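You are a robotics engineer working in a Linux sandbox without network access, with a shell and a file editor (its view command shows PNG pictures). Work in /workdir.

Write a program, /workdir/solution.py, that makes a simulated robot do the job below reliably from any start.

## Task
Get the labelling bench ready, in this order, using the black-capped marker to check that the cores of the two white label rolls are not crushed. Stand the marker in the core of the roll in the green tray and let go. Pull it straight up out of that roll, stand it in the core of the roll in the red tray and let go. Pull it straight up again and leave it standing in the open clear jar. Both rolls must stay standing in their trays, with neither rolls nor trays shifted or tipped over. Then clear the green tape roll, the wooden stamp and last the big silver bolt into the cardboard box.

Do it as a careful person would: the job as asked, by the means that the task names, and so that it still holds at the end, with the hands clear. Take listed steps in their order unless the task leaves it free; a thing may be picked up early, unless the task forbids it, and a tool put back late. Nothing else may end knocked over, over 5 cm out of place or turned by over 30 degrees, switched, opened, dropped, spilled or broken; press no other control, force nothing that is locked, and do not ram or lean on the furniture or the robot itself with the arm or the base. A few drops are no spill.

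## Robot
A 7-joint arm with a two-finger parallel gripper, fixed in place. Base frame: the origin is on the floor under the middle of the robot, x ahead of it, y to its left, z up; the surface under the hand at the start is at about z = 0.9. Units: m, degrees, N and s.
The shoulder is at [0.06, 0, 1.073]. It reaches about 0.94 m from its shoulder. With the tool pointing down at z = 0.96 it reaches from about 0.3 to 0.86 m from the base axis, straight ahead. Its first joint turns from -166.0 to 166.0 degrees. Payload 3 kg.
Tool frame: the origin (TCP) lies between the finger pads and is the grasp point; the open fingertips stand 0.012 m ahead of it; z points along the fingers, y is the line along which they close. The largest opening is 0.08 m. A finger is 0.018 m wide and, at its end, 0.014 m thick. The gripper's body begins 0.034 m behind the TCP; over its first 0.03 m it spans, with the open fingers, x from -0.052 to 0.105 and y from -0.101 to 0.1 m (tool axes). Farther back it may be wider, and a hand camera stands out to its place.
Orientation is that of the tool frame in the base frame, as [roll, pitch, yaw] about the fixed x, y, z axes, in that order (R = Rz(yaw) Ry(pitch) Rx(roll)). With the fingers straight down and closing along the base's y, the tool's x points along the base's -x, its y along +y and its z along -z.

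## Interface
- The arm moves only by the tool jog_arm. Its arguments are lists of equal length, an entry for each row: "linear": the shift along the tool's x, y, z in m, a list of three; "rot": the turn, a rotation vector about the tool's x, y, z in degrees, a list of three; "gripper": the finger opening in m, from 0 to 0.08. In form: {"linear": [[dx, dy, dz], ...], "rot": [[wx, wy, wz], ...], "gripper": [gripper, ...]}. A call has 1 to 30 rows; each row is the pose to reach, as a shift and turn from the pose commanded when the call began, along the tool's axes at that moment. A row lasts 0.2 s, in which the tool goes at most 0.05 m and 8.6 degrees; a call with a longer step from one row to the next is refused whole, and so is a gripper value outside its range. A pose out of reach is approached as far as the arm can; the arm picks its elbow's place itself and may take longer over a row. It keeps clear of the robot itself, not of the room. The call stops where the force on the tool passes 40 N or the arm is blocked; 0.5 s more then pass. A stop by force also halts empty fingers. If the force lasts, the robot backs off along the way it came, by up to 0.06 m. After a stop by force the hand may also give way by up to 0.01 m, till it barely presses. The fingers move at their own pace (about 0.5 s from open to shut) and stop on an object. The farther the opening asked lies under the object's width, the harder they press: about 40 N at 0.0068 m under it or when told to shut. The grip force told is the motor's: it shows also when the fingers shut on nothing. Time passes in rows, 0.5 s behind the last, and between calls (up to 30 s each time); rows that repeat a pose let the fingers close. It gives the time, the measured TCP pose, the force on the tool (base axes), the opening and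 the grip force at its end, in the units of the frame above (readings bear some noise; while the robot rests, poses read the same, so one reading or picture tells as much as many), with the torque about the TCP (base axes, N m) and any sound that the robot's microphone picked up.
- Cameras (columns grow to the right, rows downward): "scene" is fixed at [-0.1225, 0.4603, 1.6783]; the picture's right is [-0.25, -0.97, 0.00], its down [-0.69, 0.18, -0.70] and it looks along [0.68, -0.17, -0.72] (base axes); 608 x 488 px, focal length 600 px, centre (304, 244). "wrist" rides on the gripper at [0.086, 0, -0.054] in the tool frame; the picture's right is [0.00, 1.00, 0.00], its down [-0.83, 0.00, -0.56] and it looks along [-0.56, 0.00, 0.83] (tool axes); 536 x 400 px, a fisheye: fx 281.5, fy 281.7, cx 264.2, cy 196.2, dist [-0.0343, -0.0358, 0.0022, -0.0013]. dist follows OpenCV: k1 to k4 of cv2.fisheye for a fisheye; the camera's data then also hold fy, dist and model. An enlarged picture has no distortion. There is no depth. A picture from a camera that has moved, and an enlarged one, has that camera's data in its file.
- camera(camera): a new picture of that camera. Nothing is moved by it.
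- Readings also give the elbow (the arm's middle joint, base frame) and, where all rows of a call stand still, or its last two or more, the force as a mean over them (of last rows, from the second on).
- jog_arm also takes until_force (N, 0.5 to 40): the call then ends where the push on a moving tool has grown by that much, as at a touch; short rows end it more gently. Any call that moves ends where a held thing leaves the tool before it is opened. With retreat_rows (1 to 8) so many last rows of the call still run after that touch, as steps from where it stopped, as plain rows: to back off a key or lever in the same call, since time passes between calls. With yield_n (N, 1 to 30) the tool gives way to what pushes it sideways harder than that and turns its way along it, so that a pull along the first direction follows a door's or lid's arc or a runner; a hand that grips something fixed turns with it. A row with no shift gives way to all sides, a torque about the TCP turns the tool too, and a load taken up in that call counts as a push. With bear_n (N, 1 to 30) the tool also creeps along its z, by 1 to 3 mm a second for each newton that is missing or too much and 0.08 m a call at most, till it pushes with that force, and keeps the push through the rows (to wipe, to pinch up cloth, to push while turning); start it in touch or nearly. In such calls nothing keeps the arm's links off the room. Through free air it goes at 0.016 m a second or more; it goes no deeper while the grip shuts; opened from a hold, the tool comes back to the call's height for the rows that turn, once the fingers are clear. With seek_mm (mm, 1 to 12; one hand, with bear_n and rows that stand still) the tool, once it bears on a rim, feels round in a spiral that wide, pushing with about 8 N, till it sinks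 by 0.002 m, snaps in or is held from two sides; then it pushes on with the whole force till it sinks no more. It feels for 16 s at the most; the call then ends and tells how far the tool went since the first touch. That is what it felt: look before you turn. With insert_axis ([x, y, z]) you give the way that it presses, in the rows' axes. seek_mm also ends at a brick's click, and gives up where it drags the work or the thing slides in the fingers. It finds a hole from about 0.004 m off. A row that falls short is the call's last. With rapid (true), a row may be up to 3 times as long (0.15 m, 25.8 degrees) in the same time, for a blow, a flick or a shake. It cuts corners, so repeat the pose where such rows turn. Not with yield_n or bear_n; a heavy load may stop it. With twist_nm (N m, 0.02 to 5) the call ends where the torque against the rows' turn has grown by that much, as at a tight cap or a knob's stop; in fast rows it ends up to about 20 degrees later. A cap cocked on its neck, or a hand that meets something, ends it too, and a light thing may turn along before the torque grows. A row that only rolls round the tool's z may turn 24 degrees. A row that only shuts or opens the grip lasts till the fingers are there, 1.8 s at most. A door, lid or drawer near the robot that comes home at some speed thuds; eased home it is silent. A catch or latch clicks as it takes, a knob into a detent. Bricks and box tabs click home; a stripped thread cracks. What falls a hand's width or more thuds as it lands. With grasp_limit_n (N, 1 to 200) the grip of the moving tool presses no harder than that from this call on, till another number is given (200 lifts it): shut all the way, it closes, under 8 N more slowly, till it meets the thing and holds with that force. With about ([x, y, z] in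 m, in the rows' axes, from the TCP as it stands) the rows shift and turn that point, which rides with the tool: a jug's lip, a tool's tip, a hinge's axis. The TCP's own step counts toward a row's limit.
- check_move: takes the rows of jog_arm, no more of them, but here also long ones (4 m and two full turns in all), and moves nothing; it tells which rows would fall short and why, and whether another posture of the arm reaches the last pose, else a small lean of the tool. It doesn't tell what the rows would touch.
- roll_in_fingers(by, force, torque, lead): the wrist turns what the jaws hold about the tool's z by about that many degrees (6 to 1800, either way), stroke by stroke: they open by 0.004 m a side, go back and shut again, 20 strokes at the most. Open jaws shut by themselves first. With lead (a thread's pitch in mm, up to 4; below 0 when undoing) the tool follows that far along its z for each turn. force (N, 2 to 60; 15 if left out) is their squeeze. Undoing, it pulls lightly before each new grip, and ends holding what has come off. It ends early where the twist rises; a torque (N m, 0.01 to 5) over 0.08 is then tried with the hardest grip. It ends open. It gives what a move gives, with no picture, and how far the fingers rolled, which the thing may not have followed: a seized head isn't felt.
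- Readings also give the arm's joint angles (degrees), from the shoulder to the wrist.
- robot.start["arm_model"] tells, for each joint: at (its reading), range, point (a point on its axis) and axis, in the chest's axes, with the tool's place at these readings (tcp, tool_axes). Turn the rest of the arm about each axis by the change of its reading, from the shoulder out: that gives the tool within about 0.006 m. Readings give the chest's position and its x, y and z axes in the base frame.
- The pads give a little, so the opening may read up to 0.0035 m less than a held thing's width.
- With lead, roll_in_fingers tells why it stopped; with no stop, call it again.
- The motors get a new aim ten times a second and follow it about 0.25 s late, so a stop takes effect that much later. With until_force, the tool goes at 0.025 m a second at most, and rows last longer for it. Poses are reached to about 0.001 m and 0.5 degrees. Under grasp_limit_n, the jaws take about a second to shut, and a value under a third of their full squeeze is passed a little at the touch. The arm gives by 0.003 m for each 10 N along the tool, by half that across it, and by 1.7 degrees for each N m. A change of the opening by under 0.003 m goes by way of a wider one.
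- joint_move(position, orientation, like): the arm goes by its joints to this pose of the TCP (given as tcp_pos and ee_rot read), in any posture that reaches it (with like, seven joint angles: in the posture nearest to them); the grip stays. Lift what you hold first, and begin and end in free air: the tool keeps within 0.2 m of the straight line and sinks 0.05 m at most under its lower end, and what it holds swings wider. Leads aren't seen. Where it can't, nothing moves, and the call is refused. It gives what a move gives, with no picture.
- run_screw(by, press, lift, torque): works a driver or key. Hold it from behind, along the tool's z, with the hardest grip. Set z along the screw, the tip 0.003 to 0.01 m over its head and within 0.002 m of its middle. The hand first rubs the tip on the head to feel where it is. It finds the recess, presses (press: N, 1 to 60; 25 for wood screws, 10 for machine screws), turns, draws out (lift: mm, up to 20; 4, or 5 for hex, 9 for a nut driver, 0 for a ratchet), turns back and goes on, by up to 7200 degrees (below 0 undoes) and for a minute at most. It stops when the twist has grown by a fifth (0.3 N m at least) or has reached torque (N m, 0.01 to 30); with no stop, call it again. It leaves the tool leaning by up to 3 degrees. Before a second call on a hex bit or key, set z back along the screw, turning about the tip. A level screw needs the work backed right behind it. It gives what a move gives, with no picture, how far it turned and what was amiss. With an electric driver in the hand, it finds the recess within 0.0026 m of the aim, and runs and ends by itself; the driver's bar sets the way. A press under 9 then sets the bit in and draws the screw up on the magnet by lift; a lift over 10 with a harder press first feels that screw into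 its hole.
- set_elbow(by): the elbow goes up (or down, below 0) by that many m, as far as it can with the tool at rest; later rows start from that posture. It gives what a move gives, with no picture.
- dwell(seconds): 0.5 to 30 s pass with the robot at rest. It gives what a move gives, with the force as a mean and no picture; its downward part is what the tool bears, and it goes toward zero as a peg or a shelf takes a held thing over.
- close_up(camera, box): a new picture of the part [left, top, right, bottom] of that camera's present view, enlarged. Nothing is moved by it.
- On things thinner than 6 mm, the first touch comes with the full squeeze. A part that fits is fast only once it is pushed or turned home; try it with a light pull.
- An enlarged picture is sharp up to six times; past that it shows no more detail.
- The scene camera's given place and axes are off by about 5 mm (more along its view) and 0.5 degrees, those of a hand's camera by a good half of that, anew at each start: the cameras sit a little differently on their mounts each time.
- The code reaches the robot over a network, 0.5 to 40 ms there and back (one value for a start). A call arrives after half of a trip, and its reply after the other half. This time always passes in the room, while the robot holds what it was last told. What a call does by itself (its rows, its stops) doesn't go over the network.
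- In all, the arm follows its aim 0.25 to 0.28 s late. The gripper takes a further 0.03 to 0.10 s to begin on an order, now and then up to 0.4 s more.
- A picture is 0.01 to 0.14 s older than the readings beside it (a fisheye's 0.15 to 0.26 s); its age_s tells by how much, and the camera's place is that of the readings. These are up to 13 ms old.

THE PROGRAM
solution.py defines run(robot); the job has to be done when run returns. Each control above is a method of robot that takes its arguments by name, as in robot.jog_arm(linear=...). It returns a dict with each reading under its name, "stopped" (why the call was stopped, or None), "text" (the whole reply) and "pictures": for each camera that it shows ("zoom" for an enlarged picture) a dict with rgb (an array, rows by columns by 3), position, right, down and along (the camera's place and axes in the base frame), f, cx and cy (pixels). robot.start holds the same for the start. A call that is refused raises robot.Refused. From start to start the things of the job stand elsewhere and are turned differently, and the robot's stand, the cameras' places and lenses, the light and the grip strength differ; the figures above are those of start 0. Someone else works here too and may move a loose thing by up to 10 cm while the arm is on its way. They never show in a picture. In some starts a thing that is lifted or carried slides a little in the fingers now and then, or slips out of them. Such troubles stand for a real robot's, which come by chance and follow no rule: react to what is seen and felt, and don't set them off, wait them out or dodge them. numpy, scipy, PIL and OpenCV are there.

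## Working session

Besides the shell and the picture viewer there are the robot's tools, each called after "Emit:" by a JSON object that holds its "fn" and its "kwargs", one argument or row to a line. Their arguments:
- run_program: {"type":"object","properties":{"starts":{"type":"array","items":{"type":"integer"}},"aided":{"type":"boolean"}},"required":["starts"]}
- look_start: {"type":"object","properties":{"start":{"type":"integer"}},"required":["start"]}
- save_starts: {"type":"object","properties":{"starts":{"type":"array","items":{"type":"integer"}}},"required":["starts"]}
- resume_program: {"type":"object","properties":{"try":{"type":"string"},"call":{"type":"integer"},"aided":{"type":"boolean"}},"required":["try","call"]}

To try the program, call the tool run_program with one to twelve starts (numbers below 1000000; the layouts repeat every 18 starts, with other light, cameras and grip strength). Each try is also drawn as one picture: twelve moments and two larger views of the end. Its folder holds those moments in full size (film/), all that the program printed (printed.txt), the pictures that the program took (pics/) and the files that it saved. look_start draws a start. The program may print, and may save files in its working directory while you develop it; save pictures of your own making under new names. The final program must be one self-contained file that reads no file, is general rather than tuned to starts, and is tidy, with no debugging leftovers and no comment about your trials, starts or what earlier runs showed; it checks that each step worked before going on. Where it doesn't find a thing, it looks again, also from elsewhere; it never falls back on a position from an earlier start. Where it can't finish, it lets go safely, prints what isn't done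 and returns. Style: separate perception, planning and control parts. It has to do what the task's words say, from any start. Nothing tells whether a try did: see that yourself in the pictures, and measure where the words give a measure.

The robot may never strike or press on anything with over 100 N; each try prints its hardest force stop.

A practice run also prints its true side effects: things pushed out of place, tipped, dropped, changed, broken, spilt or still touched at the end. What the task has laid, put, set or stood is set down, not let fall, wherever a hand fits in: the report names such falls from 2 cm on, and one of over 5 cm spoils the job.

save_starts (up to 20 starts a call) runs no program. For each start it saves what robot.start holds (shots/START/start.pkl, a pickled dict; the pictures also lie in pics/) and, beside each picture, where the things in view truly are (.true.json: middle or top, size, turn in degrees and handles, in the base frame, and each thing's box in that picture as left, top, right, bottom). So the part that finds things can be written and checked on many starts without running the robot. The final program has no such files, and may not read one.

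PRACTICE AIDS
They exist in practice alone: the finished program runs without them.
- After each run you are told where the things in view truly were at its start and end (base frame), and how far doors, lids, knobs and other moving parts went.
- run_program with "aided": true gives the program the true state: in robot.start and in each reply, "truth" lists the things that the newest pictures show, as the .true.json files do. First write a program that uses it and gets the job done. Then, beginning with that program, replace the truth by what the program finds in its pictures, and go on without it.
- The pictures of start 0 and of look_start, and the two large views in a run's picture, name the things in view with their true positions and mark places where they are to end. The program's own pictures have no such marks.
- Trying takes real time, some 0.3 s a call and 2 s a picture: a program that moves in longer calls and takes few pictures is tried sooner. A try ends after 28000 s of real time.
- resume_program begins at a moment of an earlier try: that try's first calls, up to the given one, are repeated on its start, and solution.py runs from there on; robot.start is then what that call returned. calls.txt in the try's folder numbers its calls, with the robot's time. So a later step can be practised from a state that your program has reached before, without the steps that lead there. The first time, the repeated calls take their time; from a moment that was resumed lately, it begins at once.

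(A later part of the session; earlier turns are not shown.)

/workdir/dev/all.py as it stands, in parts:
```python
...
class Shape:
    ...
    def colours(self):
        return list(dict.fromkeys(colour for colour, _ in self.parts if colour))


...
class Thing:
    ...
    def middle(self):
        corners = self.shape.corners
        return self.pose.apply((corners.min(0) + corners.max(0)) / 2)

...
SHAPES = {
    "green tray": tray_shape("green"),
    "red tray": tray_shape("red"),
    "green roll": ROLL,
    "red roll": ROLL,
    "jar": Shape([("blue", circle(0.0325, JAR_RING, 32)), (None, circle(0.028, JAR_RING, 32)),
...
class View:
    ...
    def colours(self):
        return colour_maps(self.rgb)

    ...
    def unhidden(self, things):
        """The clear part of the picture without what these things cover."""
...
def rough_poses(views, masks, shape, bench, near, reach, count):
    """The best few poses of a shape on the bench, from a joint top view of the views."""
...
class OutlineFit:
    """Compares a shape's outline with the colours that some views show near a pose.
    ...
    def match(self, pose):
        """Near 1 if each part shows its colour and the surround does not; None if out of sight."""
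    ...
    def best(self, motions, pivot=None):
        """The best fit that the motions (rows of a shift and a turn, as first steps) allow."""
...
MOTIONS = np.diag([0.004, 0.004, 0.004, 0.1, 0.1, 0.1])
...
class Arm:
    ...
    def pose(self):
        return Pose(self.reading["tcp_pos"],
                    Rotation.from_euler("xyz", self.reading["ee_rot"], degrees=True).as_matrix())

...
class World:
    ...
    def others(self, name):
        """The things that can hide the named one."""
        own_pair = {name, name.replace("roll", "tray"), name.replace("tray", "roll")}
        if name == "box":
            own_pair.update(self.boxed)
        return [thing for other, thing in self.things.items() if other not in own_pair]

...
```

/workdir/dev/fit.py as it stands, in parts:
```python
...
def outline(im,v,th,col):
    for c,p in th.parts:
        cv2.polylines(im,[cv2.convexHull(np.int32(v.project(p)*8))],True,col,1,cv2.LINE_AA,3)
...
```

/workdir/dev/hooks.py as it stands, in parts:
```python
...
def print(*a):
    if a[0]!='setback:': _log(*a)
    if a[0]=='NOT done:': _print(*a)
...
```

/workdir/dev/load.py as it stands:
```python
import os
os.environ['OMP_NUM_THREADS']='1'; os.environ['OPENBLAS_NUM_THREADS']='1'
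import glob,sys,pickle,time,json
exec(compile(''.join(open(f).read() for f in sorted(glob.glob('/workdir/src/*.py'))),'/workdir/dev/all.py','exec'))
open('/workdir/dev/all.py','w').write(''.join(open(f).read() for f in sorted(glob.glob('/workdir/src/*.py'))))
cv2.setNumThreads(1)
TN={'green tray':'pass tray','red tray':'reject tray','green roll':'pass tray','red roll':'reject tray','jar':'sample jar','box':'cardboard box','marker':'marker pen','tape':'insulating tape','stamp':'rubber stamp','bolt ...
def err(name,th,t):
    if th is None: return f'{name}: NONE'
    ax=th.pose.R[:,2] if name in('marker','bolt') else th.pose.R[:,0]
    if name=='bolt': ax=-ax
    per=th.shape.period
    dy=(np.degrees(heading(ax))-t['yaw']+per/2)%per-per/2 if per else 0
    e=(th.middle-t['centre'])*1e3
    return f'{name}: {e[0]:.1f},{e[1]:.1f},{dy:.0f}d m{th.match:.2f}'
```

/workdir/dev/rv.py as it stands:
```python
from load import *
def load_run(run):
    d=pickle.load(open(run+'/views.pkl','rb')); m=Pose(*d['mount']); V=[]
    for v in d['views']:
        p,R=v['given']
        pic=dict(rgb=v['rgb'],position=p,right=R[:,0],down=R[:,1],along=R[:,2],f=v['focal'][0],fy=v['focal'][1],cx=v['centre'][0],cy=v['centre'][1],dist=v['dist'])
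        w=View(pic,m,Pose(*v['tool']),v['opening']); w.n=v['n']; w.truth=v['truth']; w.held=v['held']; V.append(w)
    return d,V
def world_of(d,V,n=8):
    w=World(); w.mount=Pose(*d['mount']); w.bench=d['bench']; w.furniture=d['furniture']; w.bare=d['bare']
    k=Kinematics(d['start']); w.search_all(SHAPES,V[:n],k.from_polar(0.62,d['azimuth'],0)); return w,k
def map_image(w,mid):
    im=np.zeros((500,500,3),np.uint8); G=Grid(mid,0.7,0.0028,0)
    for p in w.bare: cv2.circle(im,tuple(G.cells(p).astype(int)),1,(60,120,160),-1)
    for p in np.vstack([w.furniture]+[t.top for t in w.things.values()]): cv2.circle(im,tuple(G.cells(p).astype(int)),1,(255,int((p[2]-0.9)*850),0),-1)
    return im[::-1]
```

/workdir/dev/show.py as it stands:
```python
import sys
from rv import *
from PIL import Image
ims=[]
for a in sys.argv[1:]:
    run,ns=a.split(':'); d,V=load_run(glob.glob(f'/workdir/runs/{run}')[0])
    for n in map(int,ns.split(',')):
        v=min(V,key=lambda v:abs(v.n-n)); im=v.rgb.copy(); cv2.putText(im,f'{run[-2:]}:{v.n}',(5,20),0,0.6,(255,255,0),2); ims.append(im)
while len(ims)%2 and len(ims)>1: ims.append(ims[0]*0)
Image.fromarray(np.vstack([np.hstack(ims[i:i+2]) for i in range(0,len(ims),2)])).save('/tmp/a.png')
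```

```bash
cd /workdir && cat src/b_perception.py
```

```text
# ==================================================================================================
# Perception: pictures and colours
# ==================================================================================================

def ramp(value, zero, one):
    return np.clip((value - zero) / (one - zero), 0, 1)


def colour_maps(rgb):
    """How well each pixel shows each colour, from 0 to 1, judged against the bench's wood."""
    logs = np.log(cv2.GaussianBlur(rgb.astype(np.float32), (0, 0), 0.7) + 6)
    tones = np.dstack([logs[..., 0] - logs[..., 1], logs[..., 1] - logs[..., 2], logs.mean(2)])
    wood = np.array([0.14, 0.23, 4.9], np.float32)
    for tolerance in ([0.09, 0.13, 0.9], [0.05, 0.08, 0.7]):
        woody = (np.abs(tones - wood) < tolerance).all(2)
        if woody.mean() > 0.02:
            wood = np.median(tones[woody], axis=0)
    red, yellow, light = np.moveaxis(tones - wood, 2, 0)
    paleness = -(0.11 * red + 0.19 * yellow) / 0.048        # 0 on wood, 1 on white, grey or black
    maps = {"green": ramp(red, -0.16, -0.34) * ramp(yellow, -0.12, -0.02),
            "red": ramp(red - yellow, 0.25, 0.5),
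            "blue": ramp(red + yellow, -0.33, -0.55) * ramp(yellow, -0.1, -0.2)}
    plain = (1 - maps["green"]) * (1 - maps["red"]) * ramp(red + yellow, -0.9, -0.6)
    maps["brown"] = ramp(red + yellow, 0.1, 0.26) * ramp(red, 0.03, 0.09) * plain
    maps["warm"] = np.maximum(maps["brown"], maps["red"])
    maps["grey"] = ramp(paleness, 0.25, 0.65) * plain
    maps["white"] = maps["grey"] * ramp(light, -0.7, -0.35)
    maps["dark"] = ramp(light + 0.6 * (1 - np.clip(paleness, 0, 1)), -0.3, -0.7) * plain
    maps["cream"] = ramp(red, -0.03, -0.07) * ramp(light, -0.35, -0.05) * plain
    maps["wood"] = ramp(np.abs(red), 0.09, 0.05) * ramp(np.abs(yellow - 0.02), 0.15, 0.09)
    maps["silver"] = maps["grey"] * (1 - cv2.dilate(maps["blue"], disc(2)))
    maps["clutter"] = 1 - np.maximum(maps["wood"], maps["brown"])
    for colour in ("green", "blue", "cream"):
        maps["not " + colour] = 1 - maps[colour]
    return maps


class Grid:
    """Square cells on a level plane round a middle."""

    def __init__(self, middle, reach, cell, z):
        self.cell, self.z, self.size = cell, z, 2 * int(reach / cell) + 1
        self.origin = np.array(middle[:2]) - cell * (self.size // 2)

    def points(self):
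        return self.place(np.dstack(np.meshgrid(np.arange(self.size), np.arange(self.size))))

    def place(self, cells):
        xy = self.origin + self.cell * np.asarray(cells)
        return np.concatenate([xy, np.full_like(xy[..., :1], self.z)], axis=-1)

    def cells(self, points):
        return (points[..., :2] - self.origin) / self.cell


def fill_hull(image, points, value):
    hull = cv2.convexHull(np.round(np.clip(points, -2e4, 2e4) * 16).astype(np.int32))
    cv2.fillConvexPoly(image, hull, value, cv2.LINE_8, 4)


def disc(radius):
    return cv2.getStructuringElement(cv2.MORPH_ELLIPSE, (2 * radius + 1, 2 * radius + 1))


class View:
    """A picture with its camera's geometry; mount corrects how the camera sits on the hand."""

    def __init__(self, picture, mount=Pose(), tool=None, opening=OPEN):
        self.rgb, self.tool, self.opening = picture["rgb"], tool, opening
        self.focal = np.array([picture["f"], picture.get("fy", picture["f"])])
        self.centre = np.array([picture["cx"], picture["cy"]])
        self.fisheye = picture.get("dist")
        axes = np.column_stack([picture["right"], picture["down"], picture["along"]])
        self.given = Pose(picture["position"], Rotation.from_matrix(axes).as_matrix())
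        self.camera = self.given @ mount

    def colours(self):
        return colour_maps(self.rgb)

    def clear(self):
        """1 where the picture shows the room, 0 on the hand and on the lens's dark rim."""
        clear = np.ones(self.rgb.shape[:2], np.uint8)
        if self.fisheye is not None:
            rows, columns = np.indices(clear.shape)
            clear &= np.hypot(columns - self.centre[0], rows - self.centre[1]) < 0.92 * self.focal[0]
            for xs, ys, zs in finger_spans(self.opening) + HAND_BODY[:1]:
                points = block(xs, np.linspace(*ys, 15), zs)
                outline = self.project(self.tool.apply(points)).reshape(2, 15, 2, 2)
                for i in range(14):
                    fill_hull(clear, outline[:, i:i + 2].reshape(-1, 2), 0)
        return cv2.erode(clear, disc(4), borderValue=0).astype(np.float32)

    def _stretch(self, angle):
        return 1 + np.polyval([*self.fisheye[::-1], 0], angle ** 2)

    def project(self, points):
        local = self.camera.local(points)
        if self.fisheye is None:
            return self.centre + self.focal * local[..., :2] / np.maximum(local[..., 2:], 1e-3)
        across = np.linalg.norm(local[..., :2], axis=-1, keepdims=True) + 1e-12
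        angle = np.minimum(np.arctan2(across, local[..., 2:]), 1.3)
        return self.centre + self.focal * local[..., :2] * angle * self._stretch(angle) / across

    def cast(self, points, z):
        """Where the lines of sight through the points meet a level plane."""
        rays = points - self.camera.p
        return self.camera.p + rays * (z - self.camera.p[2]) / np.minimum(rays[..., 2:], -1e-3)

    def top_views(self, images, grid):
        """Images of this view as they would look painted on a grid."""
        pixels = self.project(grid.points).astype(np.float32)
        return [cv2.remap(image, pixels, None, cv2.INTER_LINEAR) for image in images]

    def weight(self, points):
        """How finely this view resolves the bench at the points."""
        rays = self.camera.p - points
        return np.maximum(rays[..., 2], 0) / np.linalg.norm(rays, axis=-1) ** 3

    def unhidden(self, things):
        """The clear part of the picture without what these things cover."""
        covered = np.zeros(self.clear.shape, np.uint8)
        for thing in things:
            for corners in thing.shape.body:
                points = thing.pose.apply(corners)
                if self.camera.local(points)[:, 2].min() > 0.01:
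                    fill_hull(covered, self.project(points), 1)
        return self.clear * (1 - cv2.dilate(covered, disc(2)))


# ==================================================================================================
# Perception: the hand camera's mount and the bench's height, from the wood's grain
# ==================================================================================================

PATCH, SEARCH = 13, 11


def grain(view, grid):
    """The wood's pattern from above, and where whole patches of it are to be seen."""
    wood = cv2.morphologyEx(view.colours["wood"], cv2.MORPH_CLOSE, disc(2)) * view.clear
    light, wood = view.top_views([np.log(view.rgb.astype(np.float32).mean(2) + 4), wood], grid)
    pattern = cv2.GaussianBlur(light, (0, 0), 1) - cv2.GaussianBlur(light, (0, 0), 4)
    whole = cv2.erode(np.uint8(wood > 0.5), np.ones((2 * PATCH + 9,) * 2), borderValue=0)
    border = PATCH + SEARCH
    return pattern, np.pad(whole[border:-border, border:-border], border)


def patch_shift(first, second, x, y):
    """How far the patch of one pattern at (x, y) lies shifted in another; None if unsure."""
    def around(image, reach):
        return image[y - reach:y + reach + 1, x - reach:x + reach + 1]
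    likeness = cv2.matchTemplate(around(second, PATCH + SEARCH), around(first, PATCH),
                                 cv2.TM_CCOEFF_NORMED).astype(float)
    j, i = np.unravel_index(likeness.argmax(), likeness.shape)
    if likeness[j, i] < 0.7 or min(i, j) == 0 or max(i, j) == 2 * SEARCH:
        return None
    peak = likeness[j - 1:j + 2, i - 1:i + 2]
    slope = np.array([peak[1, 2] - peak[1, 0], peak[2, 1] - peak[0, 1]]) / 2
    mixed = (peak[0, 0] + peak[2, 2] - peak[0, 2] - peak[2, 0]) / 4
    bend = np.array([[np.diff(peak[1], 2)[0], mixed], [mixed, np.diff(peak[:, 1], 2)[0]]])
    if np.linalg.eigvalsh(bend).max() > -0.005:
        return None
    return np.array([i, j]) - SEARCH - np.linalg.solve(bend, slope)


def calibrate(views, middle):
    """The mount correction and bench height under which the views agree on the wood's grain."""
    grid = Grid(middle, 0.42, 0.00125, NOMINAL_BENCH)
    grains = [grain(view, grid) for view in views]
    sightings = []
    for (a, (first, in_a)), (b, (second, in_b)) in itertools.combinations(zip(views, grains), 2):
        spots = cv2.goodFeaturesToTrack(first, 60, 0.02, 16, mask=in_a & in_b, blockSize=13)
        for x, y in [] if spots is None else spots[:, 0].astype(int):
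            shift = patch_shift(first, second, x, y)
            if shift is not None:
                sightings.append([(view.given.p, view.given.R, view.camera.local(grid.place(cell)))
                                  for view, cell in ((a, [x, y]), (b, shift + [x, y]))])
    if len(sightings) < 30:
        return Pose(), NOMINAL_BENCH
    places, axes, rays = (np.array([[side[k] for side in pair] for pair in sightings])
                          for k in range(3))
    expected_error = np.array([0.005] * 3 + [0.01] * 3 + [0.001])

    def disagreement(x):
        origins = places + axes @ x[:3]
        along = np.einsum("nsij,nsj->nsi", axes @ turn(x[3:6]), rays)
        spots = origins + along * (NOMINAL_BENCH + x[6] - origins[..., 2:]) / along[..., 2:]
        return np.append((spots[:, 0, :2] - spots[:, 1, :2]) / 0.0005, x / expected_error)

    x = least_squares(disagreement, np.zeros(7), loss="soft_l1", x_scale=1e-3).x
    return Pose(x[:3], turn(x[3:6])), NOMINAL_BENCH + x[6]


# ==================================================================================================
# Perception: finding things by their colours and outlines
# ==================================================================================================

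def draw_parts(shape, pose, size, to_cells):
    """A picture of a shape: 0 round it, k on its k-th colour and 255 where any colour will do."""
    labels = np.zeros((size, size), np.uint8)
    for colour, corners in shape.parts:
        label = shape.colours.index(colour) + 1 if colour else 255
        fill_hull(labels, to_cells(pose.apply(corners)), label)
    return labels


def surround(labels, width):
    return (cv2.dilate(np.uint8(labels > 0), disc(width)) > 0) & (labels == 0)


def mean_under(image, stencil):
    return cv2.filter2D(image, -1, np.float32(stencil / max(1, stencil.sum())))


def colour_layers(view, mask, shape, grid):
    """On a grid: the shape's colours, then what should not be round each, then what is seen."""
    images = [view.colours[colour] * mask for colour in shape.colours]
    *wanted, seen = view.top_views(images + [mask], grid)
    unwanted = [image * (not colour.startswith("not")) for image, colour in zip(wanted, shape.colours)]
    if shape.slender:
        clutter, = view.top_views([view.colours["clutter"] * mask], grid)
        broad = cv2.morphologyEx(clutter + 1 - seen, cv2.MORPH_OPEN, disc(round(0.014 / grid.cell)))
        wanted, unwanted = [np.maximum(0, wanted[0] - broad)], [clutter]
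    return np.array(wanted + unwanted + [seen])


def rough_poses(views, masks, shape, bench, near, reach, count):
    """The best few poses of a shape on the bench, from a joint top view of the views."""
    size = np.linalg.norm(np.ptp(shape.corners, axis=0)) / 2 + 0.015
    grid = Grid(near, reach + size, 0.002, bench + shape.level)
    total = sum(colour_layers(view, mask, shape, grid) * view.weight(grid.points)
                for view, mask in zip(views, masks))
    wanted, unwanted = np.split(np.float32(total[:-1] / (total[-1] + 1e-3)), 2)
    unwanted[:, total[-1] < 0.1] = 0.7
    within = np.linalg.norm(grid.points[..., :2] - near[:2], axis=2) <= reach
    stencil = Grid([0, 0], size, grid.cell, 0)
    found = []
    for degrees in range(0, shape.period or 1, 10):
        pose = Pose(R=turn(UP * np.radians(degrees))) @ shape.rest
        labels = draw_parts(shape, pose, stencil.size, stencil.cells)
        scores = [mean_under(wanted[k], labels == k + 1)
                  - 0.7 * mean_under(unwanted[k], surround(labels, 5)) for k in range(len(wanted))]
        score = (np.mean(scores, axis=0) + np.min(scores, axis=0)) * within
        for _ in range(2):
            _, best, _, cell = cv2.minMaxLoc(score)
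            found.append((best, pose.shifted([*grid.place(cell)[:2], bench])))
            cv2.circle(score, cell, 15, 0, -1)
    poses = []
    for score, pose in sorted(found, key=lambda entry: -entry[0]):
        if score > 0.2 and all(np.linalg.norm(pose.p - other.p) > 0.025
                               or angle_between(pose.R, other.R) > 0.8 for other in poses):
            poses.append(pose)
        if len(poses) == count:
            break
    return poses


class OutlineFit:
    """Compares a shape's outline with the colours that some views show near a pose.

    With even, the shape's small parts count as much as its large ones.
    """

    def __init__(self, views, masks, shape, pose, even=False):
        self.shape, self.start, self.middle = shape, pose, Thing(shape, pose).middle
        self.layers, corners = [], pose.apply(shape.corners)
        for view, mask in zip(views, masks):
            if view.camera.p[2] < corners[:, 2].max() + 0.02:
                continue
            reach = np.abs(view.cast(corners, self.middle[2]) - self.middle).max() + 0.025
            grid = Grid(self.middle, reach, reach / 90, self.middle[2])
            images = colour_layers(view, mask, shape, grid)
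            self.layers.append((view, grid, view.weight(self.middle) * grid.cell ** 2,
                                *np.split(images[:-1], 2), images[-1]))
        self.shares = np.ones(len(shape.colours))
        if even:
            areas = [1 + sum(np.sum(labels == k + 1) for labels, *_ in self._drawn(pose))
                     for k in range(len(shape.colours))]
            self.shares = np.mean(areas) / areas

    def _drawn(self, pose):
        for view, grid, *rest in self.layers:
            yield draw_parts(self.shape, pose, grid.size,
                             lambda points: grid.cells(view.cast(points, grid.z))), grid, *rest

    def overlap(self, pose):
        """The area that shows its right colour, less the area that does not."""
        return sum(weight * self.shares[k] * np.sum((2 * image - seen)[labels == k + 1])
                   for labels, _, weight, wanted, _, seen in self._drawn(pose)
                   for k, image in enumerate(wanted))

    def match(self, pose):
        """Near 1 if each part shows its colour and the surround does not; None if out of sight."""
        sums = np.zeros((len(self.shape.colours), 4))
        least_hidden = np.ones(len(sums))
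        for labels, grid, weight, wanted, unwanted, seen in self._drawn(pose):
            ring = surround(labels, max(2, round(0.008 / grid.cell)))
            for k in range(len(sums)):
                part = labels == k + 1
                sums[k] += weight * np.array([wanted[k][part].sum(), seen[part].sum(),
                                              unwanted[k][ring].sum(), seen[ring].sum()])
                least_hidden[k] = min(least_hidden[k], 1 - seen[part].sum() / max(1, part.sum()))
        if least_hidden.max() > self.shape.most_hidden:
            return None
        return np.min(sums[:, 0] / sums[:, 1] - 0.7 * sums[:, 2] / (sums[:, 3] + 1e-12))

    def best(self, motions, pivot=None):
        """The best fit that the motions (rows of a shift and a turn, as first steps) allow."""
        pivot = self.middle if pivot is None else pivot

        def moved(amounts):
            motion = amounts @ motions
            rotation = turn(motion[3:])
            return Pose(pivot + motion[:3] - rotation @ pivot, rotation) @ self.start

        amounts = np.zeros(len(motions))
        for step in (1.0, -0.4):
            simplex = amounts + step * np.eye(len(motions) + 1, len(motions), -1)
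            amounts = minimize(lambda a: -self.overlap(moved(a)), amounts, method="Nelder-Mead",
                               options={"initial_simplex": simplex, "xatol": 0.05, "fatol": 1,
                                        "maxfev": 40 * len(motions)}).x
        return Thing(self.shape, moved(amounts), self.match(moved(amounts)) or 0.0)


MOTIONS = np.diag([0.004, 0.004, 0.004, 0.1, 0.1, 0.1])


def find_on_bench(views, shape, bench, near, reach, others=(), noted=None):
    """The thing of this shape that rests within reach of a place, or None.

    A pose that was noted before is kept, and only refined, unless another fits clearly better.
    """
    masks = [view.unhidden(others) for view in views]
    motions = MOTIONS[[0, 1, 5] if shape.period else [0, 1]]
    starts = [(pose, 0) for pose in rough_poses(views, masks, shape, bench, near, reach, 3)]
    if noted:
        starts.append((Pose([*noted.p[:2], bench + shape.rest.p[2]], noted.R), 0.08))
    fits = [(OutlineFit(views, masks, shape, pose).best(motions), bonus) for pose, bonus in starts]
    return max((fit for fit in fits if fit[0].match >= shape.least_match),
               key=lambda fit: fit[0].match + fit[1], default=[None])[0]


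def box_pattern(view, box):
    """The light and dark inside the box, drawn from above in the box's own frame."""
    xs, ys = (np.arange(-half, half, 0.001) for half in BOX_INSIDE)
    points = box.pose.apply(block(xs, ys, [0.025])).reshape(len(xs), len(ys), 3)
    light = np.log(cv2.remap(view.rgb, np.float32(view.project(points)), None, cv2.INTER_LINEAR) + 6.0)
    return cv2.GaussianBlur(light, (0, 0), 1.2) - cv2.GaussianBlur(light, (0, 0), 8)


def changed_area(before, after):
    """The area, in square millimetres, over which one pattern shows what the other does not."""
    beyond = np.maximum(after - cv2.dilate(before, disc(3)), cv2.erode(before, disc(3)) - after)
    return np.count_nonzero(beyond.max(2) > 0.08)


def survey_bench(views, bench, middle, things):
    """The top points of whatever large and grey stands on the bench, and the clear wood's."""
    grid = Grid(middle, 0.7, 0.008, bench)
    greys = [cv2.morphologyEx(np.maximum(view.colours["grey"], view.colours["dark"]),
                              cv2.MORPH_CLOSE, disc(2)) for view in views]
    masks = [view.unhidden(things) for view in views]

    def share(images, z):
        level = Grid(middle, 0.7, grid.cell, z)
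        shown, seen = np.sum([view.top_views([image * mask, mask], level)
                              for view, image, mask in zip(views, images, masks)], axis=0)
        return shown, seen

    wood, seen = share([view.colours["wood"] for view in views], bench)
    bare = cv2.morphologyEx(np.uint8((wood > 0.6 * seen) & (seen > 0.9)), cv2.MORPH_OPEN, disc(2))
    if not bare.any():
        raise Setback("the bench is not in sight")
    _, regions = cv2.connectedComponents(cv2.dilate(bare, disc(4)))
    bare &= regions == np.bincount(regions[bare > 0]).argmax()
    on_bench = np.zeros_like(bare)
    fill_hull(on_bench, cv2.boxPoints(cv2.minAreaRect(cv2.findNonZero(bare))), 1)
    under_things = np.zeros_like(bare)
    for thing in things:
        fill_hull(under_things, grid.cells(thing.top), 1)
    bare |= cv2.dilate(under_things, disc(2)) & cv2.erode(on_bench, disc(3))
    grey, seen = share(greys, bench)
    standing = np.uint8((seen - grey < 0.5) & (seen > 0.5)) & cv2.erode(on_bench, disc(2))
    standing = cv2.morphologyEx(standing, cv2.MORPH_OPEN, disc(3)) > 0
    heights = np.zeros(standing.shape)
    for height in np.arange(0.02, 0.31, 0.02):
        heights[standing] = height
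        grey, seen = share(greys, bench + height)
        standing &= seen - grey < 0.5
    # Tall furniture has handles that are too thin and clear to be seen.
    heights = np.maximum(heights, cv2.dilate(heights * (heights > 0.25), disc(3)))
    tops = grid.points + heights[..., None] * UP
    return tops[heights > 0], grid.points[bare > 0]


# ==================================================================================================
# Perception: the marker in the fingers and in its holders
# ==================================================================================================

SIDE, TAIL_JOINT, CAP_JOINT, CAP_END = range(4)
EDGE_KINDS = np.repeat([SIDE, TAIL_JOINT, CAP_JOINT, CAP_END], [28, 9, 9, 9])


def marker_edges(pose, eye):
    """Points on the marker's visible edges, the edges' directions and their lighter sides."""
    axis = pose.R[:, 2]
    offset = eye - pose.p - (eye - pose.p) @ axis * axis
    front = unit(offset)
    side = np.cross(axis, front)
    horizon = np.arccos(min(1, BARREL_RADIUS / np.linalg.norm(offset)))
    end_in_sight = (eye - pose.p) @ axis > MARKER_LENGTH
    arc = np.linspace(-0.7, 0.7, 9)
    angles = np.concatenate([np.repeat([-horizon, horizon], 14), arc, arc, arc + np.pi * end_in_sight])
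    along = np.concatenate([np.tile(np.linspace(TAIL_END + 0.003, CAP_START - 0.003, 14), 2),
                            np.repeat([TAIL_END, CAP_START, MARKER_LENGTH], 9)])
    radii = np.array([BARREL_RADIUS, BARREL_RADIUS, CAP_RADIUS, CAP_END_RADIUS])[EDGE_KINDS]
    outward = np.outer(np.cos(angles), front) + np.outer(np.sin(angles), side)
    around = np.outer(np.cos(angles), side) - np.outer(np.sin(angles), front)
    on_side = (EDGE_KINDS == SIDE)[:, None]
    lighter = np.outer(np.where(EDGE_KINDS == CAP_JOINT, -1, 1), axis)
    return (pose.p + np.outer(along, axis) + radii[:, None] * outward,
            np.where(on_side, axis, around), np.where(on_side, -outward, lighter))


def snap_to_edges(view, image, pose, reach):
    """Where the picture shows the marker's edges: pixels, normals and each edge's strength."""
    points, tangents, lighter = marker_edges(pose, view.camera.p)
    pixels = view.project(points)
    normals = unit(view.project(points + 1e-4 * tangents) - pixels) @ [[0, 1], [-1, 0]]
    normals[np.sum(normals * (view.project(points + 1e-4 * lighter) - pixels), axis=1) < 0] *= -1
    steps = np.arange(-reach, reach + 0.1, 0.25)
    samples = (pixels[:, None] + steps[:, None] * normals[:, None])[..., ::-1].transpose(2, 0, 1)
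    slopes = np.gradient([map_coordinates(channel, samples, order=1, mode="nearest")
                          for channel in image], 0.25, axis=2)
    strength = np.where(EDGE_KINDS[:, None] == SIDE, np.linalg.norm(slopes, axis=0),
                        np.maximum(slopes.sum(0), 0)) * np.exp(-0.3 * (steps / reach) ** 2)
    near_peak = np.maximum(strength - 0.7 * strength.max(1, keepdims=True), 0)
    near_peak *= np.abs(steps - steps[strength.argmax(1), None]) < 2
    shifts = near_peak @ steps / (near_peak.sum(1) + 1e-9)
    return pixels + shifts[:, None] * normals, normals, ramp(strength.max(1), 2, 8)


def fit_marker(view, held, slide, pivot, play):
    """The held marker's pose, and the share of its edges that the picture bears out.

    The fit begins where it sat, slid along itself and pivoted between the pads by so much;
    play is how far it may have shifted across itself.
    """
    image = np.moveaxis(cv2.GaussianBlur(view.rgb.astype(np.float32), (0, 0), 0.8), 2, 0)
    axis = held.R[:, 2]
    shifts = np.array([np.cross(Y, axis), Y, axis])
    # The unknowns: three shifts, three turns, and how far the blur moves each kind of edge.
    usual = np.array([play, 0.001, 0.02, 0.03, 0.3, 0.03, 0.3, 0.5, 0.5, 1])

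    def slipped(x):
        return Pose(x[:3] @ shifts, turn(x[3:6])) @ held

    def misses(x):
        points = marker_edges(view.tool @ slipped(x), view.camera.p)[0]
        return np.sum((view.project(points) - edges) * normals, axis=1) - x[6:][EDGE_KINDS]

    def residuals(x):
        scaled = trust * misses(x) * 4 / reach
        return np.append(np.sign(scaled) * np.sqrt(np.log1p(scaled ** 2)), x / usual)

    x = np.array([0, 0, slide, 0, pivot, 0, 0, 0, 0, 0], float)
    for reach in (12, 6, 3, 3):
        edges, normals, trust = snap_to_edges(view, image, view.tool @ slipped(x), reach)
        x = least_squares(residuals, x, x_scale=usual, max_nfev=10).x
    borne_out = (np.abs(misses(x)) < 1) & (trust > 0.5)
    share = np.mean([borne_out[EDGE_KINDS == kind].mean() for kind in range(4)])
    return slipped(x), share - 0.005 * np.sum((x / usual) ** 2)


def find_held_marker(view, held):
    """Where the marker sits in the tool frame, starting from where it sat; None if not seen.

    The camera judges depth poorly, so a larger slip is believed only if it fits clearly better.
    """
    best, best_share = None, 0.45
    wide = 0.0015 + 0.008 * abs(held.R[0, 2])
    for pivot, play in [(0, 0.001)] + [(a, wide) for a in (0, -0.15, 0.15, -0.35, 0.35, -0.6, 0.6)]:
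        for slide in (0, -0.008, -0.016, -0.024, 0.008):
            pose, share = fit_marker(view, held, slide, pivot, play)
            if share > best_share + 0.05:
                best, best_share = pose, share
            if best_share > 0.85:
                break
        if best_share > 0.7:
            break
    return best


def find_standing_marker(view, foot, rim, most_lean):
    """The marker standing on a foot point in a holder of some rim height, or None."""
    shape = SHAPES["marker"]
    showing = Shape([("white", drum(BARREL_RADIUS, min(rim, 0.06) + 0.006, CAP_START)),
                     shape.parts[2]], 0)
    pivot = foot + UP * rim * 0.45
    fit = OutlineFit([view], [view.clear], showing, Pose(foot), even=True)

    def leaning(tilt):
        rotation = turn([*tilt, 0])
        return Pose(pivot + rotation @ (foot - pivot), rotation)

    tilts = [np.zeros(2)] + [lean * np.array([np.cos(a), np.sin(a)]) for a in full_circle(12)
                             for lean in np.arange(most_lean, 0, -0.07)]
    tilt = max(tilts, key=lambda tilt: fit.overlap(leaning(tilt)))
    fit = OutlineFit([view], [view.clear], showing, leaning(tilt), even=True)
    found = fit.best(MOTIONS[3:5] / 2, pivot)
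    return Thing(shape, found.pose, found.match) if found.match > 0.3 else None
```

```bash
cd /workdir/dev && python show.py 021_start0:72,77,86,90,94,105
```

```text
(no output)
```

View /tmp/a.png

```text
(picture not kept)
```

```bash
cd /workdir && cat dev/rv.py dev/fit.py dev/hooks.py | head -260
```

```text
from load import *
def load_run(run):
    d=pickle.load(open(run+'/views.pkl','rb')); m=Pose(*d['mount']); V=[]
    for v in d['views']:
        p,R=v['given']
        pic=dict(rgb=v['rgb'],position=p,right=R[:,0],down=R[:,1],along=R[:,2],f=v['focal'][0],fy=v['focal'][1],cx=v['centre'][0],cy=v['centre'][1],dist=v['dist'])
        w=View(pic,m,Pose(*v['tool']),v['opening']); w.n=v['n']; w.truth=v['truth']; w.held=v['held']; V.append(w)
    return d,V
def world_of(d,V,n=8):
    w=World(); w.mount=Pose(*d['mount']); w.bench=d['bench']; w.furniture=d['furniture']; w.bare=d['bare']
    k=Kinematics(d['start']); w.search_all(SHAPES,V[:n],k.from_polar(0.62,d['azimuth'],0)); return w,k
def map_image(w,mid):
    im=np.zeros((500,500,3),np.uint8); G=Grid(mid,0.7,0.0028,0)
    for p in w.bare: cv2.circle(im,tuple(G.cells(p).astype(int)),1,(60,120,160),-1)
    for p in np.vstack([w.furniture]+[t.top for t in w.things.values()]): cv2.circle(im,tuple(G.cells(p).astype(int)),1,(255,int((p[2]-0.9)*850),0),-1)
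    return im[::-1]
import sys
from rv import *
from PIL import Image
from sim import thing_of
def true_world(v,d):
    w=World(); w.bench=d['bench']
    for n in SHAPES:
        t=v.truth.get(TN[n])
        if t and t['centre'][2]<0.946 and not(v.held and v.held[0]==n):
            th=thing_of(n,t); w.things[n]=Thing(th.shape,th.pose.shifted(UP*(d['bench']-0.9)))
    w.boxed=[n for n in('tape','stamp','bolt') if n in w.things and np.linalg.norm((w[n].middle-w['box'].middle)[:2])<0.05]
    if v.held: v.clear=v.unhidden([Thing(SHAPES[v.held[0]],v.tool@Pose(*v.held[1:]))])
    return w
def outline(im,v,th,col):
    for c,p in th.parts:
        cv2.polylines(im,[cv2.convexHull(np.int32(v.project(p)*8))],True,col,1,cv2.LINE_AA,3)
if __name__=='__main__':
  ims=[]
  for a in sys.argv[1:]:
    run,n,name=a.split(':'); d,V=load_run(glob.glob(f'/workdir/runs/{run}')[0]); v=min(V,key=lambda v:abs(v.n-int(n)))
    w=true_world(v,d); t=w[name]; lm=t.shape.least_match; t.shape.least_match=-1; f=w.search(name,[v],t.middle,0.02); t.shape.least_match=lm
    print(a,err(name,f,v.truth[TN[name]]),'true pose match',OutlineFit([v],[v.unhidden(w.others(name))],t.shape,t.pose).match(t.pose))
    m=v.colours[t.shape.colours[0]]; im=np.uint8(np.dstack([m,m,m*v.clear+0.3*(1-v.clear)])*255).copy()
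    outline(im,v,t,(0,255,0))
    if f: outline(im,v,f,(255,0,0))
    ims.append(im)
  while len(ims)%2 and len(ims)>1: ims.append(ims[0]*0)
  Image.fromarray(np.vstack([np.hstack(ims[i:i+2]) for i in range(0,len(ims),2)])).save('/tmp/a.png')


# ---- DEV HOOKS
import time as _time, pickle as _pickle, traceback as _tb
_TN={'green tray':'pass tray','red tray':'reject tray','green roll':'pass tray','red roll':'reject tray','jar':'sample jar','box':'cardboard box','marker':'marker pen','tape':'insulating tape','stamp':'rubber stamp','bolt':'bolt'}
np.set_printoptions(suppress=True); _LOG=[]; _TR={}; _N=[0]; _t0=_time.time(); _CK=[0]
def _log(*a): _LOG.append(f'[{_N[0]} {_CK[0]:.0f}s] '+' '.join(str(x) for x in a))
class _Robot:
    def __init__(s,r): s._r=r; s.start=r.start; s.Refused=r.Refused; s._note(r.start)
    def _note(s,o):
        for x in o.get('truth',[]) or []:
            if x['name'] in _TN.values():
                old=_TR.get(x['name'])
                if old and np.linalg.norm(np.subtract(old['centre'],x['centre']))>0.0015 and x['name']!=_TN.get(_JOB[0].held_name if _JOB else None): _log('TRUTH moved',x['name'],old['centre'],x['centre'],x.get('yaw'),x.get('tilt'))
                _TR[x['name']]=x
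    def __getattr__(s,k):
        f=getattr(s._r,k)
        def g(**kw):
            o=f(**kw); _N[0]+=1; s._note(o); _CK[0]=o.get('clock',_CK[0])
            if k=='check_move' and 'fall short' in o['text']: _log('CHECK',len(kw['rot']),o['text'][:150])
            if k=='set_elbow': _log('elbow',_Q[0],o['joint angles'])
            _Q[0]=o.get('joint angles',_Q[0])
            if o.get('stopped'): _log('STOP',k,o['stopped'][:75],o.get('tcp_pos'),o.get('contact_force'))
            for l in o['text'].split('\n'):
                if 'sound' in l or 'heard' in l: _log('SOUND',l)
            return o
        return g
_Q=[0]; _JOB=[]; _VIEWS=[]
def _err(name,th):
    t=_TR.get(_TN[name])
    if th is None: return f'{name}:NONE'
    if t is None: return f'{name}:{th.middle.round(3)} m{th.match:.2f}'
    e=(th.middle-t['centre'])*1e3
    return f'{name}:{e[0]:.1f},{e[1]:.1f},{e[2]:.1f} m{th.match:.2f}'
def _wrap(cls,name,after=None,before=None):
    f=getattr(cls,name)
    def g(s,*a,**k):
        if before: before(s,*a,**k)
        r=f(s,*a,**k)
        if after: after(s,r,*a,**k)
        return r
    setattr(cls,name,g)
def _pose(s): return f'p{s.arm.pose.p.round(4)} yaw{np.degrees(tool_angles(s.arm.pose.R)[0]):.0f} lean{np.degrees(np.arcsin(s.arm.pose.R[2,0])):.0f} q{np.degrees(s.arm.joints).round().astype(int)} w{s.arm.width}'
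_wrap(Job,'__init__',lambda s,r,*a:_JOB.append(s))
_wrap(Job,'survey',lambda s,r:_log('survey',(s.world.mount.p*1e3).round(1),np.degrees(rotvec(s.world.mount.R)).round(2),round(s.world.bench,4),' | '.join(_err(n,s.world.things.get(n)) for n in SHAPES)))
_wrap(Job,'measure',lambda s,r,n,*a:_log('measure',_err(n,s.world.things.get(n))))
_wrap(Job,'find_again',before=lambda s,n,*a:_log('FIND AGAIN',n))
_wrap(Job,'find_nearby',lambda s,r,n:_log('NEARBY',r,_err(n,s.world.things.get(n)),s.world.things[n].pose.R[:,2].round(2) if r else '',_TR.get(_TN[n],{}).get('tilt')))
_wrap(Job,'carry_over_box',lambda s,r,n:_log('place',n,round(r.fall,4),round(r.cost,1)))
_wrap(Job,'arrived_in_box',lambda s,r,n,*a:_log('arrived',r,_err(n,s.world.things.get(n))))
_ca=changed_area
def changed_area(*a):
    r=_ca(*a); _log('changed',r); return r
_tk=World.track
def _track(s,*a,**k):
    b=dict(s.things); _tk(s,*a,**k)
    for n in b:
        d=np.linalg.norm(b[n].middle-s.things[n].middle)
        if d>0.004 and n not in s.boxed: _log('TRACKED',f'{d*1e3:.0f}mm',_err(n,s.things[n]))
World.track=_track
_wrap(Job,'close_on',lambda s,r,n,*a:_log('holding',n,_pose(s)))
_wrap(Job,'let_go',before=lambda s,*a:_log('let go',s.held_name,_pose(s),s.arm.reading['contact_force'],'low z',round((s.arm.pose@s.held.pose).apply(s.held.shape.corners)[:,2].min(),4)))
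_wrap(Job,'measure_held_marker',lambda s,r,*a:_log(f'held moved {r*1e3:.1f}',(s.held.pose.p*1e3).round(1),s.held.pose.R[:,2].round(3),_err('marker',Thing(s.held.shape,s.arm.pose@s.held.pose,_SH[0])),_TR.get('marker pen',{}).get('tilt')))
_wrap(Job,'see_marker_in',lambda s,r,h:_log('see in',h,r,_err('marker',s.world.things.get('marker')),'lean',np.degrees(np.arccos(s.world.things['marker'].pose.R[2,2])).round(1) if r else None,_TR.get('marker pen',{}).get('tilt')))
_wrap(Arm,'look',lambda s,v,*a:_VIEWS.append(dict(n=_N[0],rgb=v.rgb,given=(v.given.p,v.given.R),tool=(v.tool.p,v.tool.R),opening=v.opening,focal=v.focal,centre=v.centre,dist=v.fisheye,truth=dict(_TR),held=(_JOB[0].held_name,_JOB[0].held.pose.p,_JOB[0].held.pose.R) if _JOB[0].held else None)))
_SH=[0]; _fm=fit_marker
def fit_marker(*a,**k):
    r=_fm(*a,**k); _SH[0]=r[1]; return r
_si=Setback.__init__
def _sinit(s,*a): _si(s,*a); _log('SETBACK',*a)
Setback.__init__=_sinit
_run=run; _print=print
def print(*a):
    if a[0]!='setback:': _log(*a)
    if a[0]=='NOT done:': _print(*a)
def run(robot):
    try: _run(_Robot(robot))
    except Exception: _log('CRASH',_tb.format_exc()[-1500:]); _print('CRASH')
    open('log.txt','w').write('\n'.join(_LOG)+f'\nreal {_time.time()-_t0:.0f}s cpu {_time.process_time():.0f}s\n')
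    w=_JOB[0].world if _JOB else None
    if w: _pickle.dump(dict(views=_VIEWS,mount=(w.mount.p,w.mount.R),bench=w.bench,furniture=w.furniture,bare=w.bare,azimuth=_JOB[0].azimuth,start={k:v for k,v in robot.start.items()}),open('views.pkl','wb'))
```

```bash
cd /workdir && cat src/a_geometry.py
```

```text
"""Gets the labelling bench ready.

The marker is stood in the roll in the green tray, then in the roll in the red tray, then in the
jar; after that the tape, the stamp and the bolt go into the cardboard box.

The parts, in order: geometry, shapes, perception, planning, control, the job. Lengths are in
metres, and angles are in radians unless they are named as degrees.
"""
import contextlib
import functools
import heapq
import itertools
from dataclasses import dataclass, replace

import cv2
import numpy as np
from scipy.ndimage import map_coordinates
from scipy.optimize import least_squares, minimize
from scipy.spatial import ConvexHull, cKDTree
from scipy.spatial.transform import Rotation

# ==================================================================================================
# Geometry
# ==================================================================================================

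X, Y, UP = np.eye(3)
NOMINAL_BENCH = 0.9


class Setback(Exception):
    """A step did not work out as planned; it may be tried again after a new look."""


class Pose:
    """A place p and an orientation R, whose columns are the frame's axes."""

    def __init__(self, p=(0, 0, 0), R=np.eye(3)):
        self.p, self.R = np.array(p, float), np.array(R, float)

    def __matmul__(self, other):
        return Pose(self.apply(other.p), self.R @ other.R)

    def apply(self, points):
        return np.asarray(points) @ self.R.T + self.p

    def local(self, points):
        return (np.asarray(points) - self.p) @ self.R

    def inverse(self):
        return Pose(-self.p @ self.R, self.R.T)

    def shifted(self, by):
        return Pose(self.p + by, self.R)

    def at_height(self, z):
        return Pose([self.p[0], self.p[1], z], self.R)


def turn(rotvec):
    return cv2.Rodrigues(np.array(rotvec, float))[0]


def rotvec(R):
    return Rotation.from_matrix(R).as_rotvec()


def unit(v):
    return v / (np.linalg.norm(v, axis=-1, keepdims=True) + 1e-12)


def wrap(angle):
    return (angle + np.pi) % (2 * np.pi) - np.pi


def heading(v):
    return np.arctan2(v[1], v[0])


def swing(a, b):
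    """The rotation vector of the shortest turn from direction a to direction b."""
    axis = np.cross(a, b)
    return unit(axis) * np.arctan2(np.linalg.norm(axis), a @ b)


def angle_between(A, B):
    return np.arccos(np.clip((np.trace(A.T @ B) - 1) / 2, -1, 1))


def full_circle(count):
    return np.arange(count) * 2 * np.pi / count


def tool_down(yaw, lean=0.0):
    """Fingers down with the camera's side toward yaw; a lean above 0 raises the camera."""
    return turn(UP * yaw) @ np.diag([1.0, -1.0, -1.0]) @ turn(Y * lean)


def circle(radius, z, count=20):
    angles = full_circle(count)
    return np.column_stack([radius * np.cos(angles), radius * np.sin(angles), np.full(count, z)])


def drum(radius, low, high):
    return np.vstack([circle(radius, low), circle(radius, high)])


def ball(radius, z):
    return np.vstack([circle(radius * np.cos(a), z + radius * np.sin(a), 12)
                      for a in np.radians([-75, -45, -15, 15, 45, 75])])


def block(xs, ys, zs):
    return np.array(list(itertools.product(xs, ys, zs)), float)


def surface_points(corners, spacing=0.002):
    """Points spread over the surface of the convex hull of some corners."""
    points = []
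    for a, b, c in corners[ConvexHull(corners, qhull_options="QJ").simplices]:
        n = int(max(np.linalg.norm(b - a), np.linalg.norm(c - a)) / spacing) + 1
        i, j = np.triu_indices(n + 1)
        points.append(a + np.outer(i / n, b - a) + np.outer((n - j) / n, c - a))
    points = np.vstack(points)
    return points[np.unique(np.round(points / spacing), axis=0, return_index=True)[1]]


def top_points(points, cell=0.004):
    """Of all the points over each cell of the bench, the highest."""
    points = points[np.argsort(-points[:, 2])]
    cells = np.round(points[:, :2] / cell) @ [1, 1e5]
    return points[np.unique(cells, return_index=True)[1]]


# ==================================================================================================
# Shapes of the things and of the hand
# ==================================================================================================

@dataclass(eq=False)
class Shape:
    """Convex parts, each with the colour that it shows (None: any), drawn in this order."""
    parts: list
    level: float                    # height over the bench at which views from above agree best
    period: int = 360               # degrees of yaw after which it looks the same; 0 if round
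    rest: Pose = Pose()             # how it rests on the bench
    least_match: float = 0.5
    most_hidden: float = 0.55       # the share of a part that may be out of sight
    solid: list = None              # the parts that the hand must avoid, if other than those seen
    slender: bool = False           # told from broad things of its colour by being narrow

    def body(self):
        return self.solid or [corners for _, corners in self.parts]

    def corners(self):
        return np.vstack(self.body)

    def surface(self):
        return np.vstack([surface_points(corners) for corners in self.body])

    def colours(self):
        return list(dict.fromkeys(colour for colour, _ in self.parts if colour))


@dataclass
class Thing:
    shape: Shape
    pose: Pose
    match: float = 1.0

    @property
    def parts(self):
        return [(colour, self.pose.apply(corners)) for colour, corners in self.shape.parts]

    @property
    def middle(self):
        corners = self.shape.corners
        return self.pose.apply((corners.min(0) + corners.max(0)) / 2)

    def top(self):
        return top_points(self.pose.apply(self.shape.surface))


def displacement(before, after):
    """The level motion, with the least turn, that takes a thing from one sighting to another."""
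    period, spin = np.radians(before.shape.period), heading((after.pose.R @ before.pose.R.T)[:, 0])
    rotation = turn(UP * ((spin + period / 2) % period - period / 2 if period else 0))
    return Pose((after.middle - rotation @ before.middle) * [1, 1, 0], rotation)


def same_place(before, after, tolerance=0.012):
    return (before.shape is after.shape and np.linalg.norm(before.middle - after.middle) < tolerance
            and angle_between(displacement(before, after).R, np.eye(3)) < 0.17)


def resting(parts, degrees):
    """The pose of some parts that are turned by a rotation vector and then set on the origin."""
    rotation = turn(np.radians(degrees))
    corners = np.vstack([corners for _, corners in parts]) @ rotation.T
    middle = (corners.min(0) + corners.max(0)) / 2
    return Pose([-middle[0], -middle[1], -corners[:, 2].min()], rotation)


def box_parts():
    """The four walls, the four flaps and the floor of the cardboard box."""
    parts = []
    for out, half, quarter_turns in ((0.064, 0.0465, 0), (0.0465, 0.064, 1),
                                     (0.064, 0.0465, 2), (0.0465, 0.064, 3)):
        wall = block([out - 0.003, out], [-half, half], [0, 0.05])
        flap = block([out - 0.003, out], [0.002 - half, half - 0.002], [0.05, BOX_TOP])
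        flap[flap[:, 2] > 0.06, 0] += 0.0115
        parts += [side @ turn(UP * quarter_turns * np.pi / 2).T for side in (wall, flap)]
    parts.append(block([-0.064, 0.064], [-0.0465, 0.0465], [0, BOX_FLOOR]))
    return [("brown", corners) for corners in parts]


def tray_shape(colour):
    tray = block([-0.0525, 0.0525], [-0.0375, 0.0375], [0, 0.028])
    return Shape([(colour, tray), (None, drum(0.033, 0, ROLL_TOP))], 0.02, 180, solid=[tray])


# The marker's and the bolt's z runs along them, the marker's from its tail to its cap.
MARKER_LENGTH, TAIL_END, CAP_START = 0.135, 0.008, 0.0865
BARREL_RADIUS, CAP_RADIUS, CAP_END_RADIUS = 0.0083, 0.0086, 0.0068
ROLL_RADIUS, CORE_EDGE, ROLL_TOP, TRAY_FLOOR = 0.030, 0.0135, 0.062, 0.004
JAR_RING, JAR_TOP, JAR_FLOOR = 0.0665, 0.083, 0.003
BOX_INSIDE, BOX_FLOOR, BOX_TOP = np.array([0.061, 0.0435]), 0.003, 0.088
KNOB_HEIGHT, KNOB_RADIUS, BOLT_LENGTH = 0.062, 0.016, 0.058

MARKER_PARTS = [("dark", drum(BARREL_RADIUS, 0, TAIL_END)),
                ("white", drum(BARREL_RADIUS, TAIL_END, CAP_START)),
                ("dark", np.vstack([drum(CAP_RADIUS, CAP_START, MARKER_LENGTH - 0.007),
                                    circle(CAP_END_RADIUS, MARKER_LENGTH)]))]
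# The bolt's ends mirror the bench, so only a strip along its top is sure to look silver.
BOLT_PARTS = [(None, drum(0.006, 0, BOLT_LENGTH)),
              ("silver", block([-0.003], [-0.0048, 0.0048], [0, BOLT_LENGTH]))]
STAMP_PARTS = [("warm", block([-0.031, 0.031], [-0.014, 0.014], [0, 0.018])),
               ("warm", np.vstack([circle(0.0065, 0.018), circle(0.0065, 0.028), circle(0.011, 0.05)])),
               ("warm", ball(KNOB_RADIUS, KNOB_HEIGHT))]
TAPE_PARTS = [("green", drum(0.031, 0, 0.019)), ("not green", circle(0.017, 0.019))]
ROLL = Shape([("cream", circle(ROLL_RADIUS, ROLL_TOP)), ("not cream", circle(CORE_EDGE, ROLL_TOP))],
             ROLL_TOP, 0, solid=[drum(ROLL_RADIUS, 0, ROLL_TOP)])

SHAPES = {
    "green tray": tray_shape("green"),
    "red tray": tray_shape("red"),
    "green roll": ROLL,
    "red roll": ROLL,
    "jar": Shape([("blue", circle(0.0325, JAR_RING, 32)), (None, circle(0.028, JAR_RING, 32)),
                  ("not blue", circle(0.025, JAR_RING))],
                 JAR_RING, 0, least_match=0.3, solid=[drum(0.038, 0, JAR_TOP)]),
    "box": Shape(box_parts(), 0.05, 180, most_hidden=0.75),
    "marker": Shape(MARKER_PARTS, 0.009, rest=resting(MARKER_PARTS, Y * 90), least_match=0.4),
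    "tape": Shape(TAPE_PARTS, 0.017, 0),
    "stamp": Shape(STAMP_PARTS, 0.02, 180, least_match=0.45),
    "bolt": Shape(BOLT_PARTS, 0.009, 180, resting(BOLT_PARTS, Y * 90),
                  solid=[drum(0.008, 0, BOLT_LENGTH)], slender=True),
}
# Other ways in which things come to rest after a fall.
FALLEN = {
    "stamp": [Shape(STAMP_PARTS, 0.018, rest=resting(STAMP_PARTS, degrees), least_match=0.45)
              for degrees in (X * 88, Y * 108)],
    "tape": [Shape(TAPE_PARTS[:1], 0.035, 180, resting(TAPE_PARTS, Y * 90))],
}

OPEN, FINGERTIP, FINGER_HALF_WIDTH = 0.08, 0.012, 0.009
CAMERA_PLACE = np.array([0.086, 0.0, -0.055])
HAND_BODY = [((-0.021, 0.021), (-0.102, 0.102), (-0.070, -0.034)),      # palm
             ((-0.031, 0.031), (-0.102, 0.102), (-0.115, -0.070)),      # housing
             ((-0.045, 0.045), (-0.102, 0.102), (-0.160, -0.105)),      # flange and handle
             ((-0.048, 0.048), (-0.048, 0.048), (-0.290, -0.160)),      # last link
             ((-0.052, -0.021), (-0.018, 0.018), (-0.078, -0.034)),     # block opposite the camera
             ((0.075, 0.108), (-0.014, 0.014), (-0.078, -0.040)),       # camera
             ((0.031, 0.080), (-0.008, 0.008), (-0.095, -0.060))]       # camera's stalk


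def finger_spans(opening):
    """Both fingers as boxes in the tool frame: (x span, y span, z span) each."""
    sections = ((FINGER_HALF_WIDTH, 0.016, (0.0, FINGERTIP)), (0.010, 0.021, (-0.014, 0.0)),
                (0.011, 0.026, (-0.034, -0.014)))
    return [((-half, half), sorted([side * opening / 2, side * (opening / 2 + thickness)]), zs)
            for half, thickness, zs in sections for side in (-1, 1)]
```

```bash
cd /workdir/dev && cat > t17.py <<'EOF'
from rv import *
from PIL import Image
from fit import outline
d,V=load_run('/workdir/runs/021_start0')
w,k=world_of(d,V)
vs=[v for v in V if v.n in (73,77)]
print([v.n for v in V][:22])
t=vs[-1].truth['marker pen']; print(t)
del w.things['marker']
near=np.array([0.4232,0.3135,0.909])
sh=SHAPES['marker']
masks=[v.unhidden(w.others('marker')) for v in vs]
ps=rough_poses(vs,masks,sh,w.bench,near,0.25,8)
ims=[v.rgb.copy() for v in vs]
for p in ps:
    f=OutlineFit(vs,masks,sh,p).best(MOTIONS[[0,1,5]])
    print(f.middle.round(3),f.pose.R[:,2].round(2),round(f.match,2),[OutlineFit([v],[m],sh,f.pose).match(f.pose) for v,m in zip(vs,masks)])
    for im,v in zip(ims,vs): outline(im,v,f,(255,0,0))
c=[np.uint8(np.dstack([v.colours['white'],v.colours['dark'],v.colours['wood']*0.5])*255) for v in vs]
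Image.fromarray(np.vstack([np.hstack(ims),np.hstack(c)])).save('/tmp/a.png')
EOF
python t17.py
```

```text
[4, 8, 12, 16, 20, 24, 28, 32, 36, 41, 47, 55, 61, 73, 77, 81, 86, 90, 94, 99, 105, 109]
{'name': 'marker pen', 'centre': [0.403, 0.29, 0.909], 'size': [0.135, 0.02, 0.018], 'yaw': 161.0, 'tilt': 0, 'foot_top_z': [0.9, 0.918]}
[0.403 0.288 0.909] [-0.94  0.34  0.  ] 0.57 [np.float64(0.7132072606131614), np.float64(0.4290295316199562)]
[0.217 0.217 0.909] [-0. -1.  0.] 0.58 [None, np.float64(0.5506582692314403)]
[0.219 0.219 0.909] [-0.07 -1.    0.  ] 0.59 [None, np.float64(0.5622634623241024)]
[0.17  0.219 0.909] [ 0.01 -1.    0.  ] 0.57 [None, np.float64(0.5656811943397049)]
[0.216 0.218 0.909] [-0.01 -1.    0.  ] 0.6 [None, np.float64(0.5619054370846195)]
[0.158 0.22  0.909] [ 0.08 -1.    0.  ] 0.54 [None, np.float64(0.5579865680595348)]
[0.216 0.218 0.909] [-0.01 -1.    0.  ] 0.6 [None, np.float64(0.5623182381885015)]
[0.249 0.176 0.909] [-0.91 -0.41  0.  ] 0.38 [np.float64(0.45042645293720973), np.float64(0.18705302763017329)]
```

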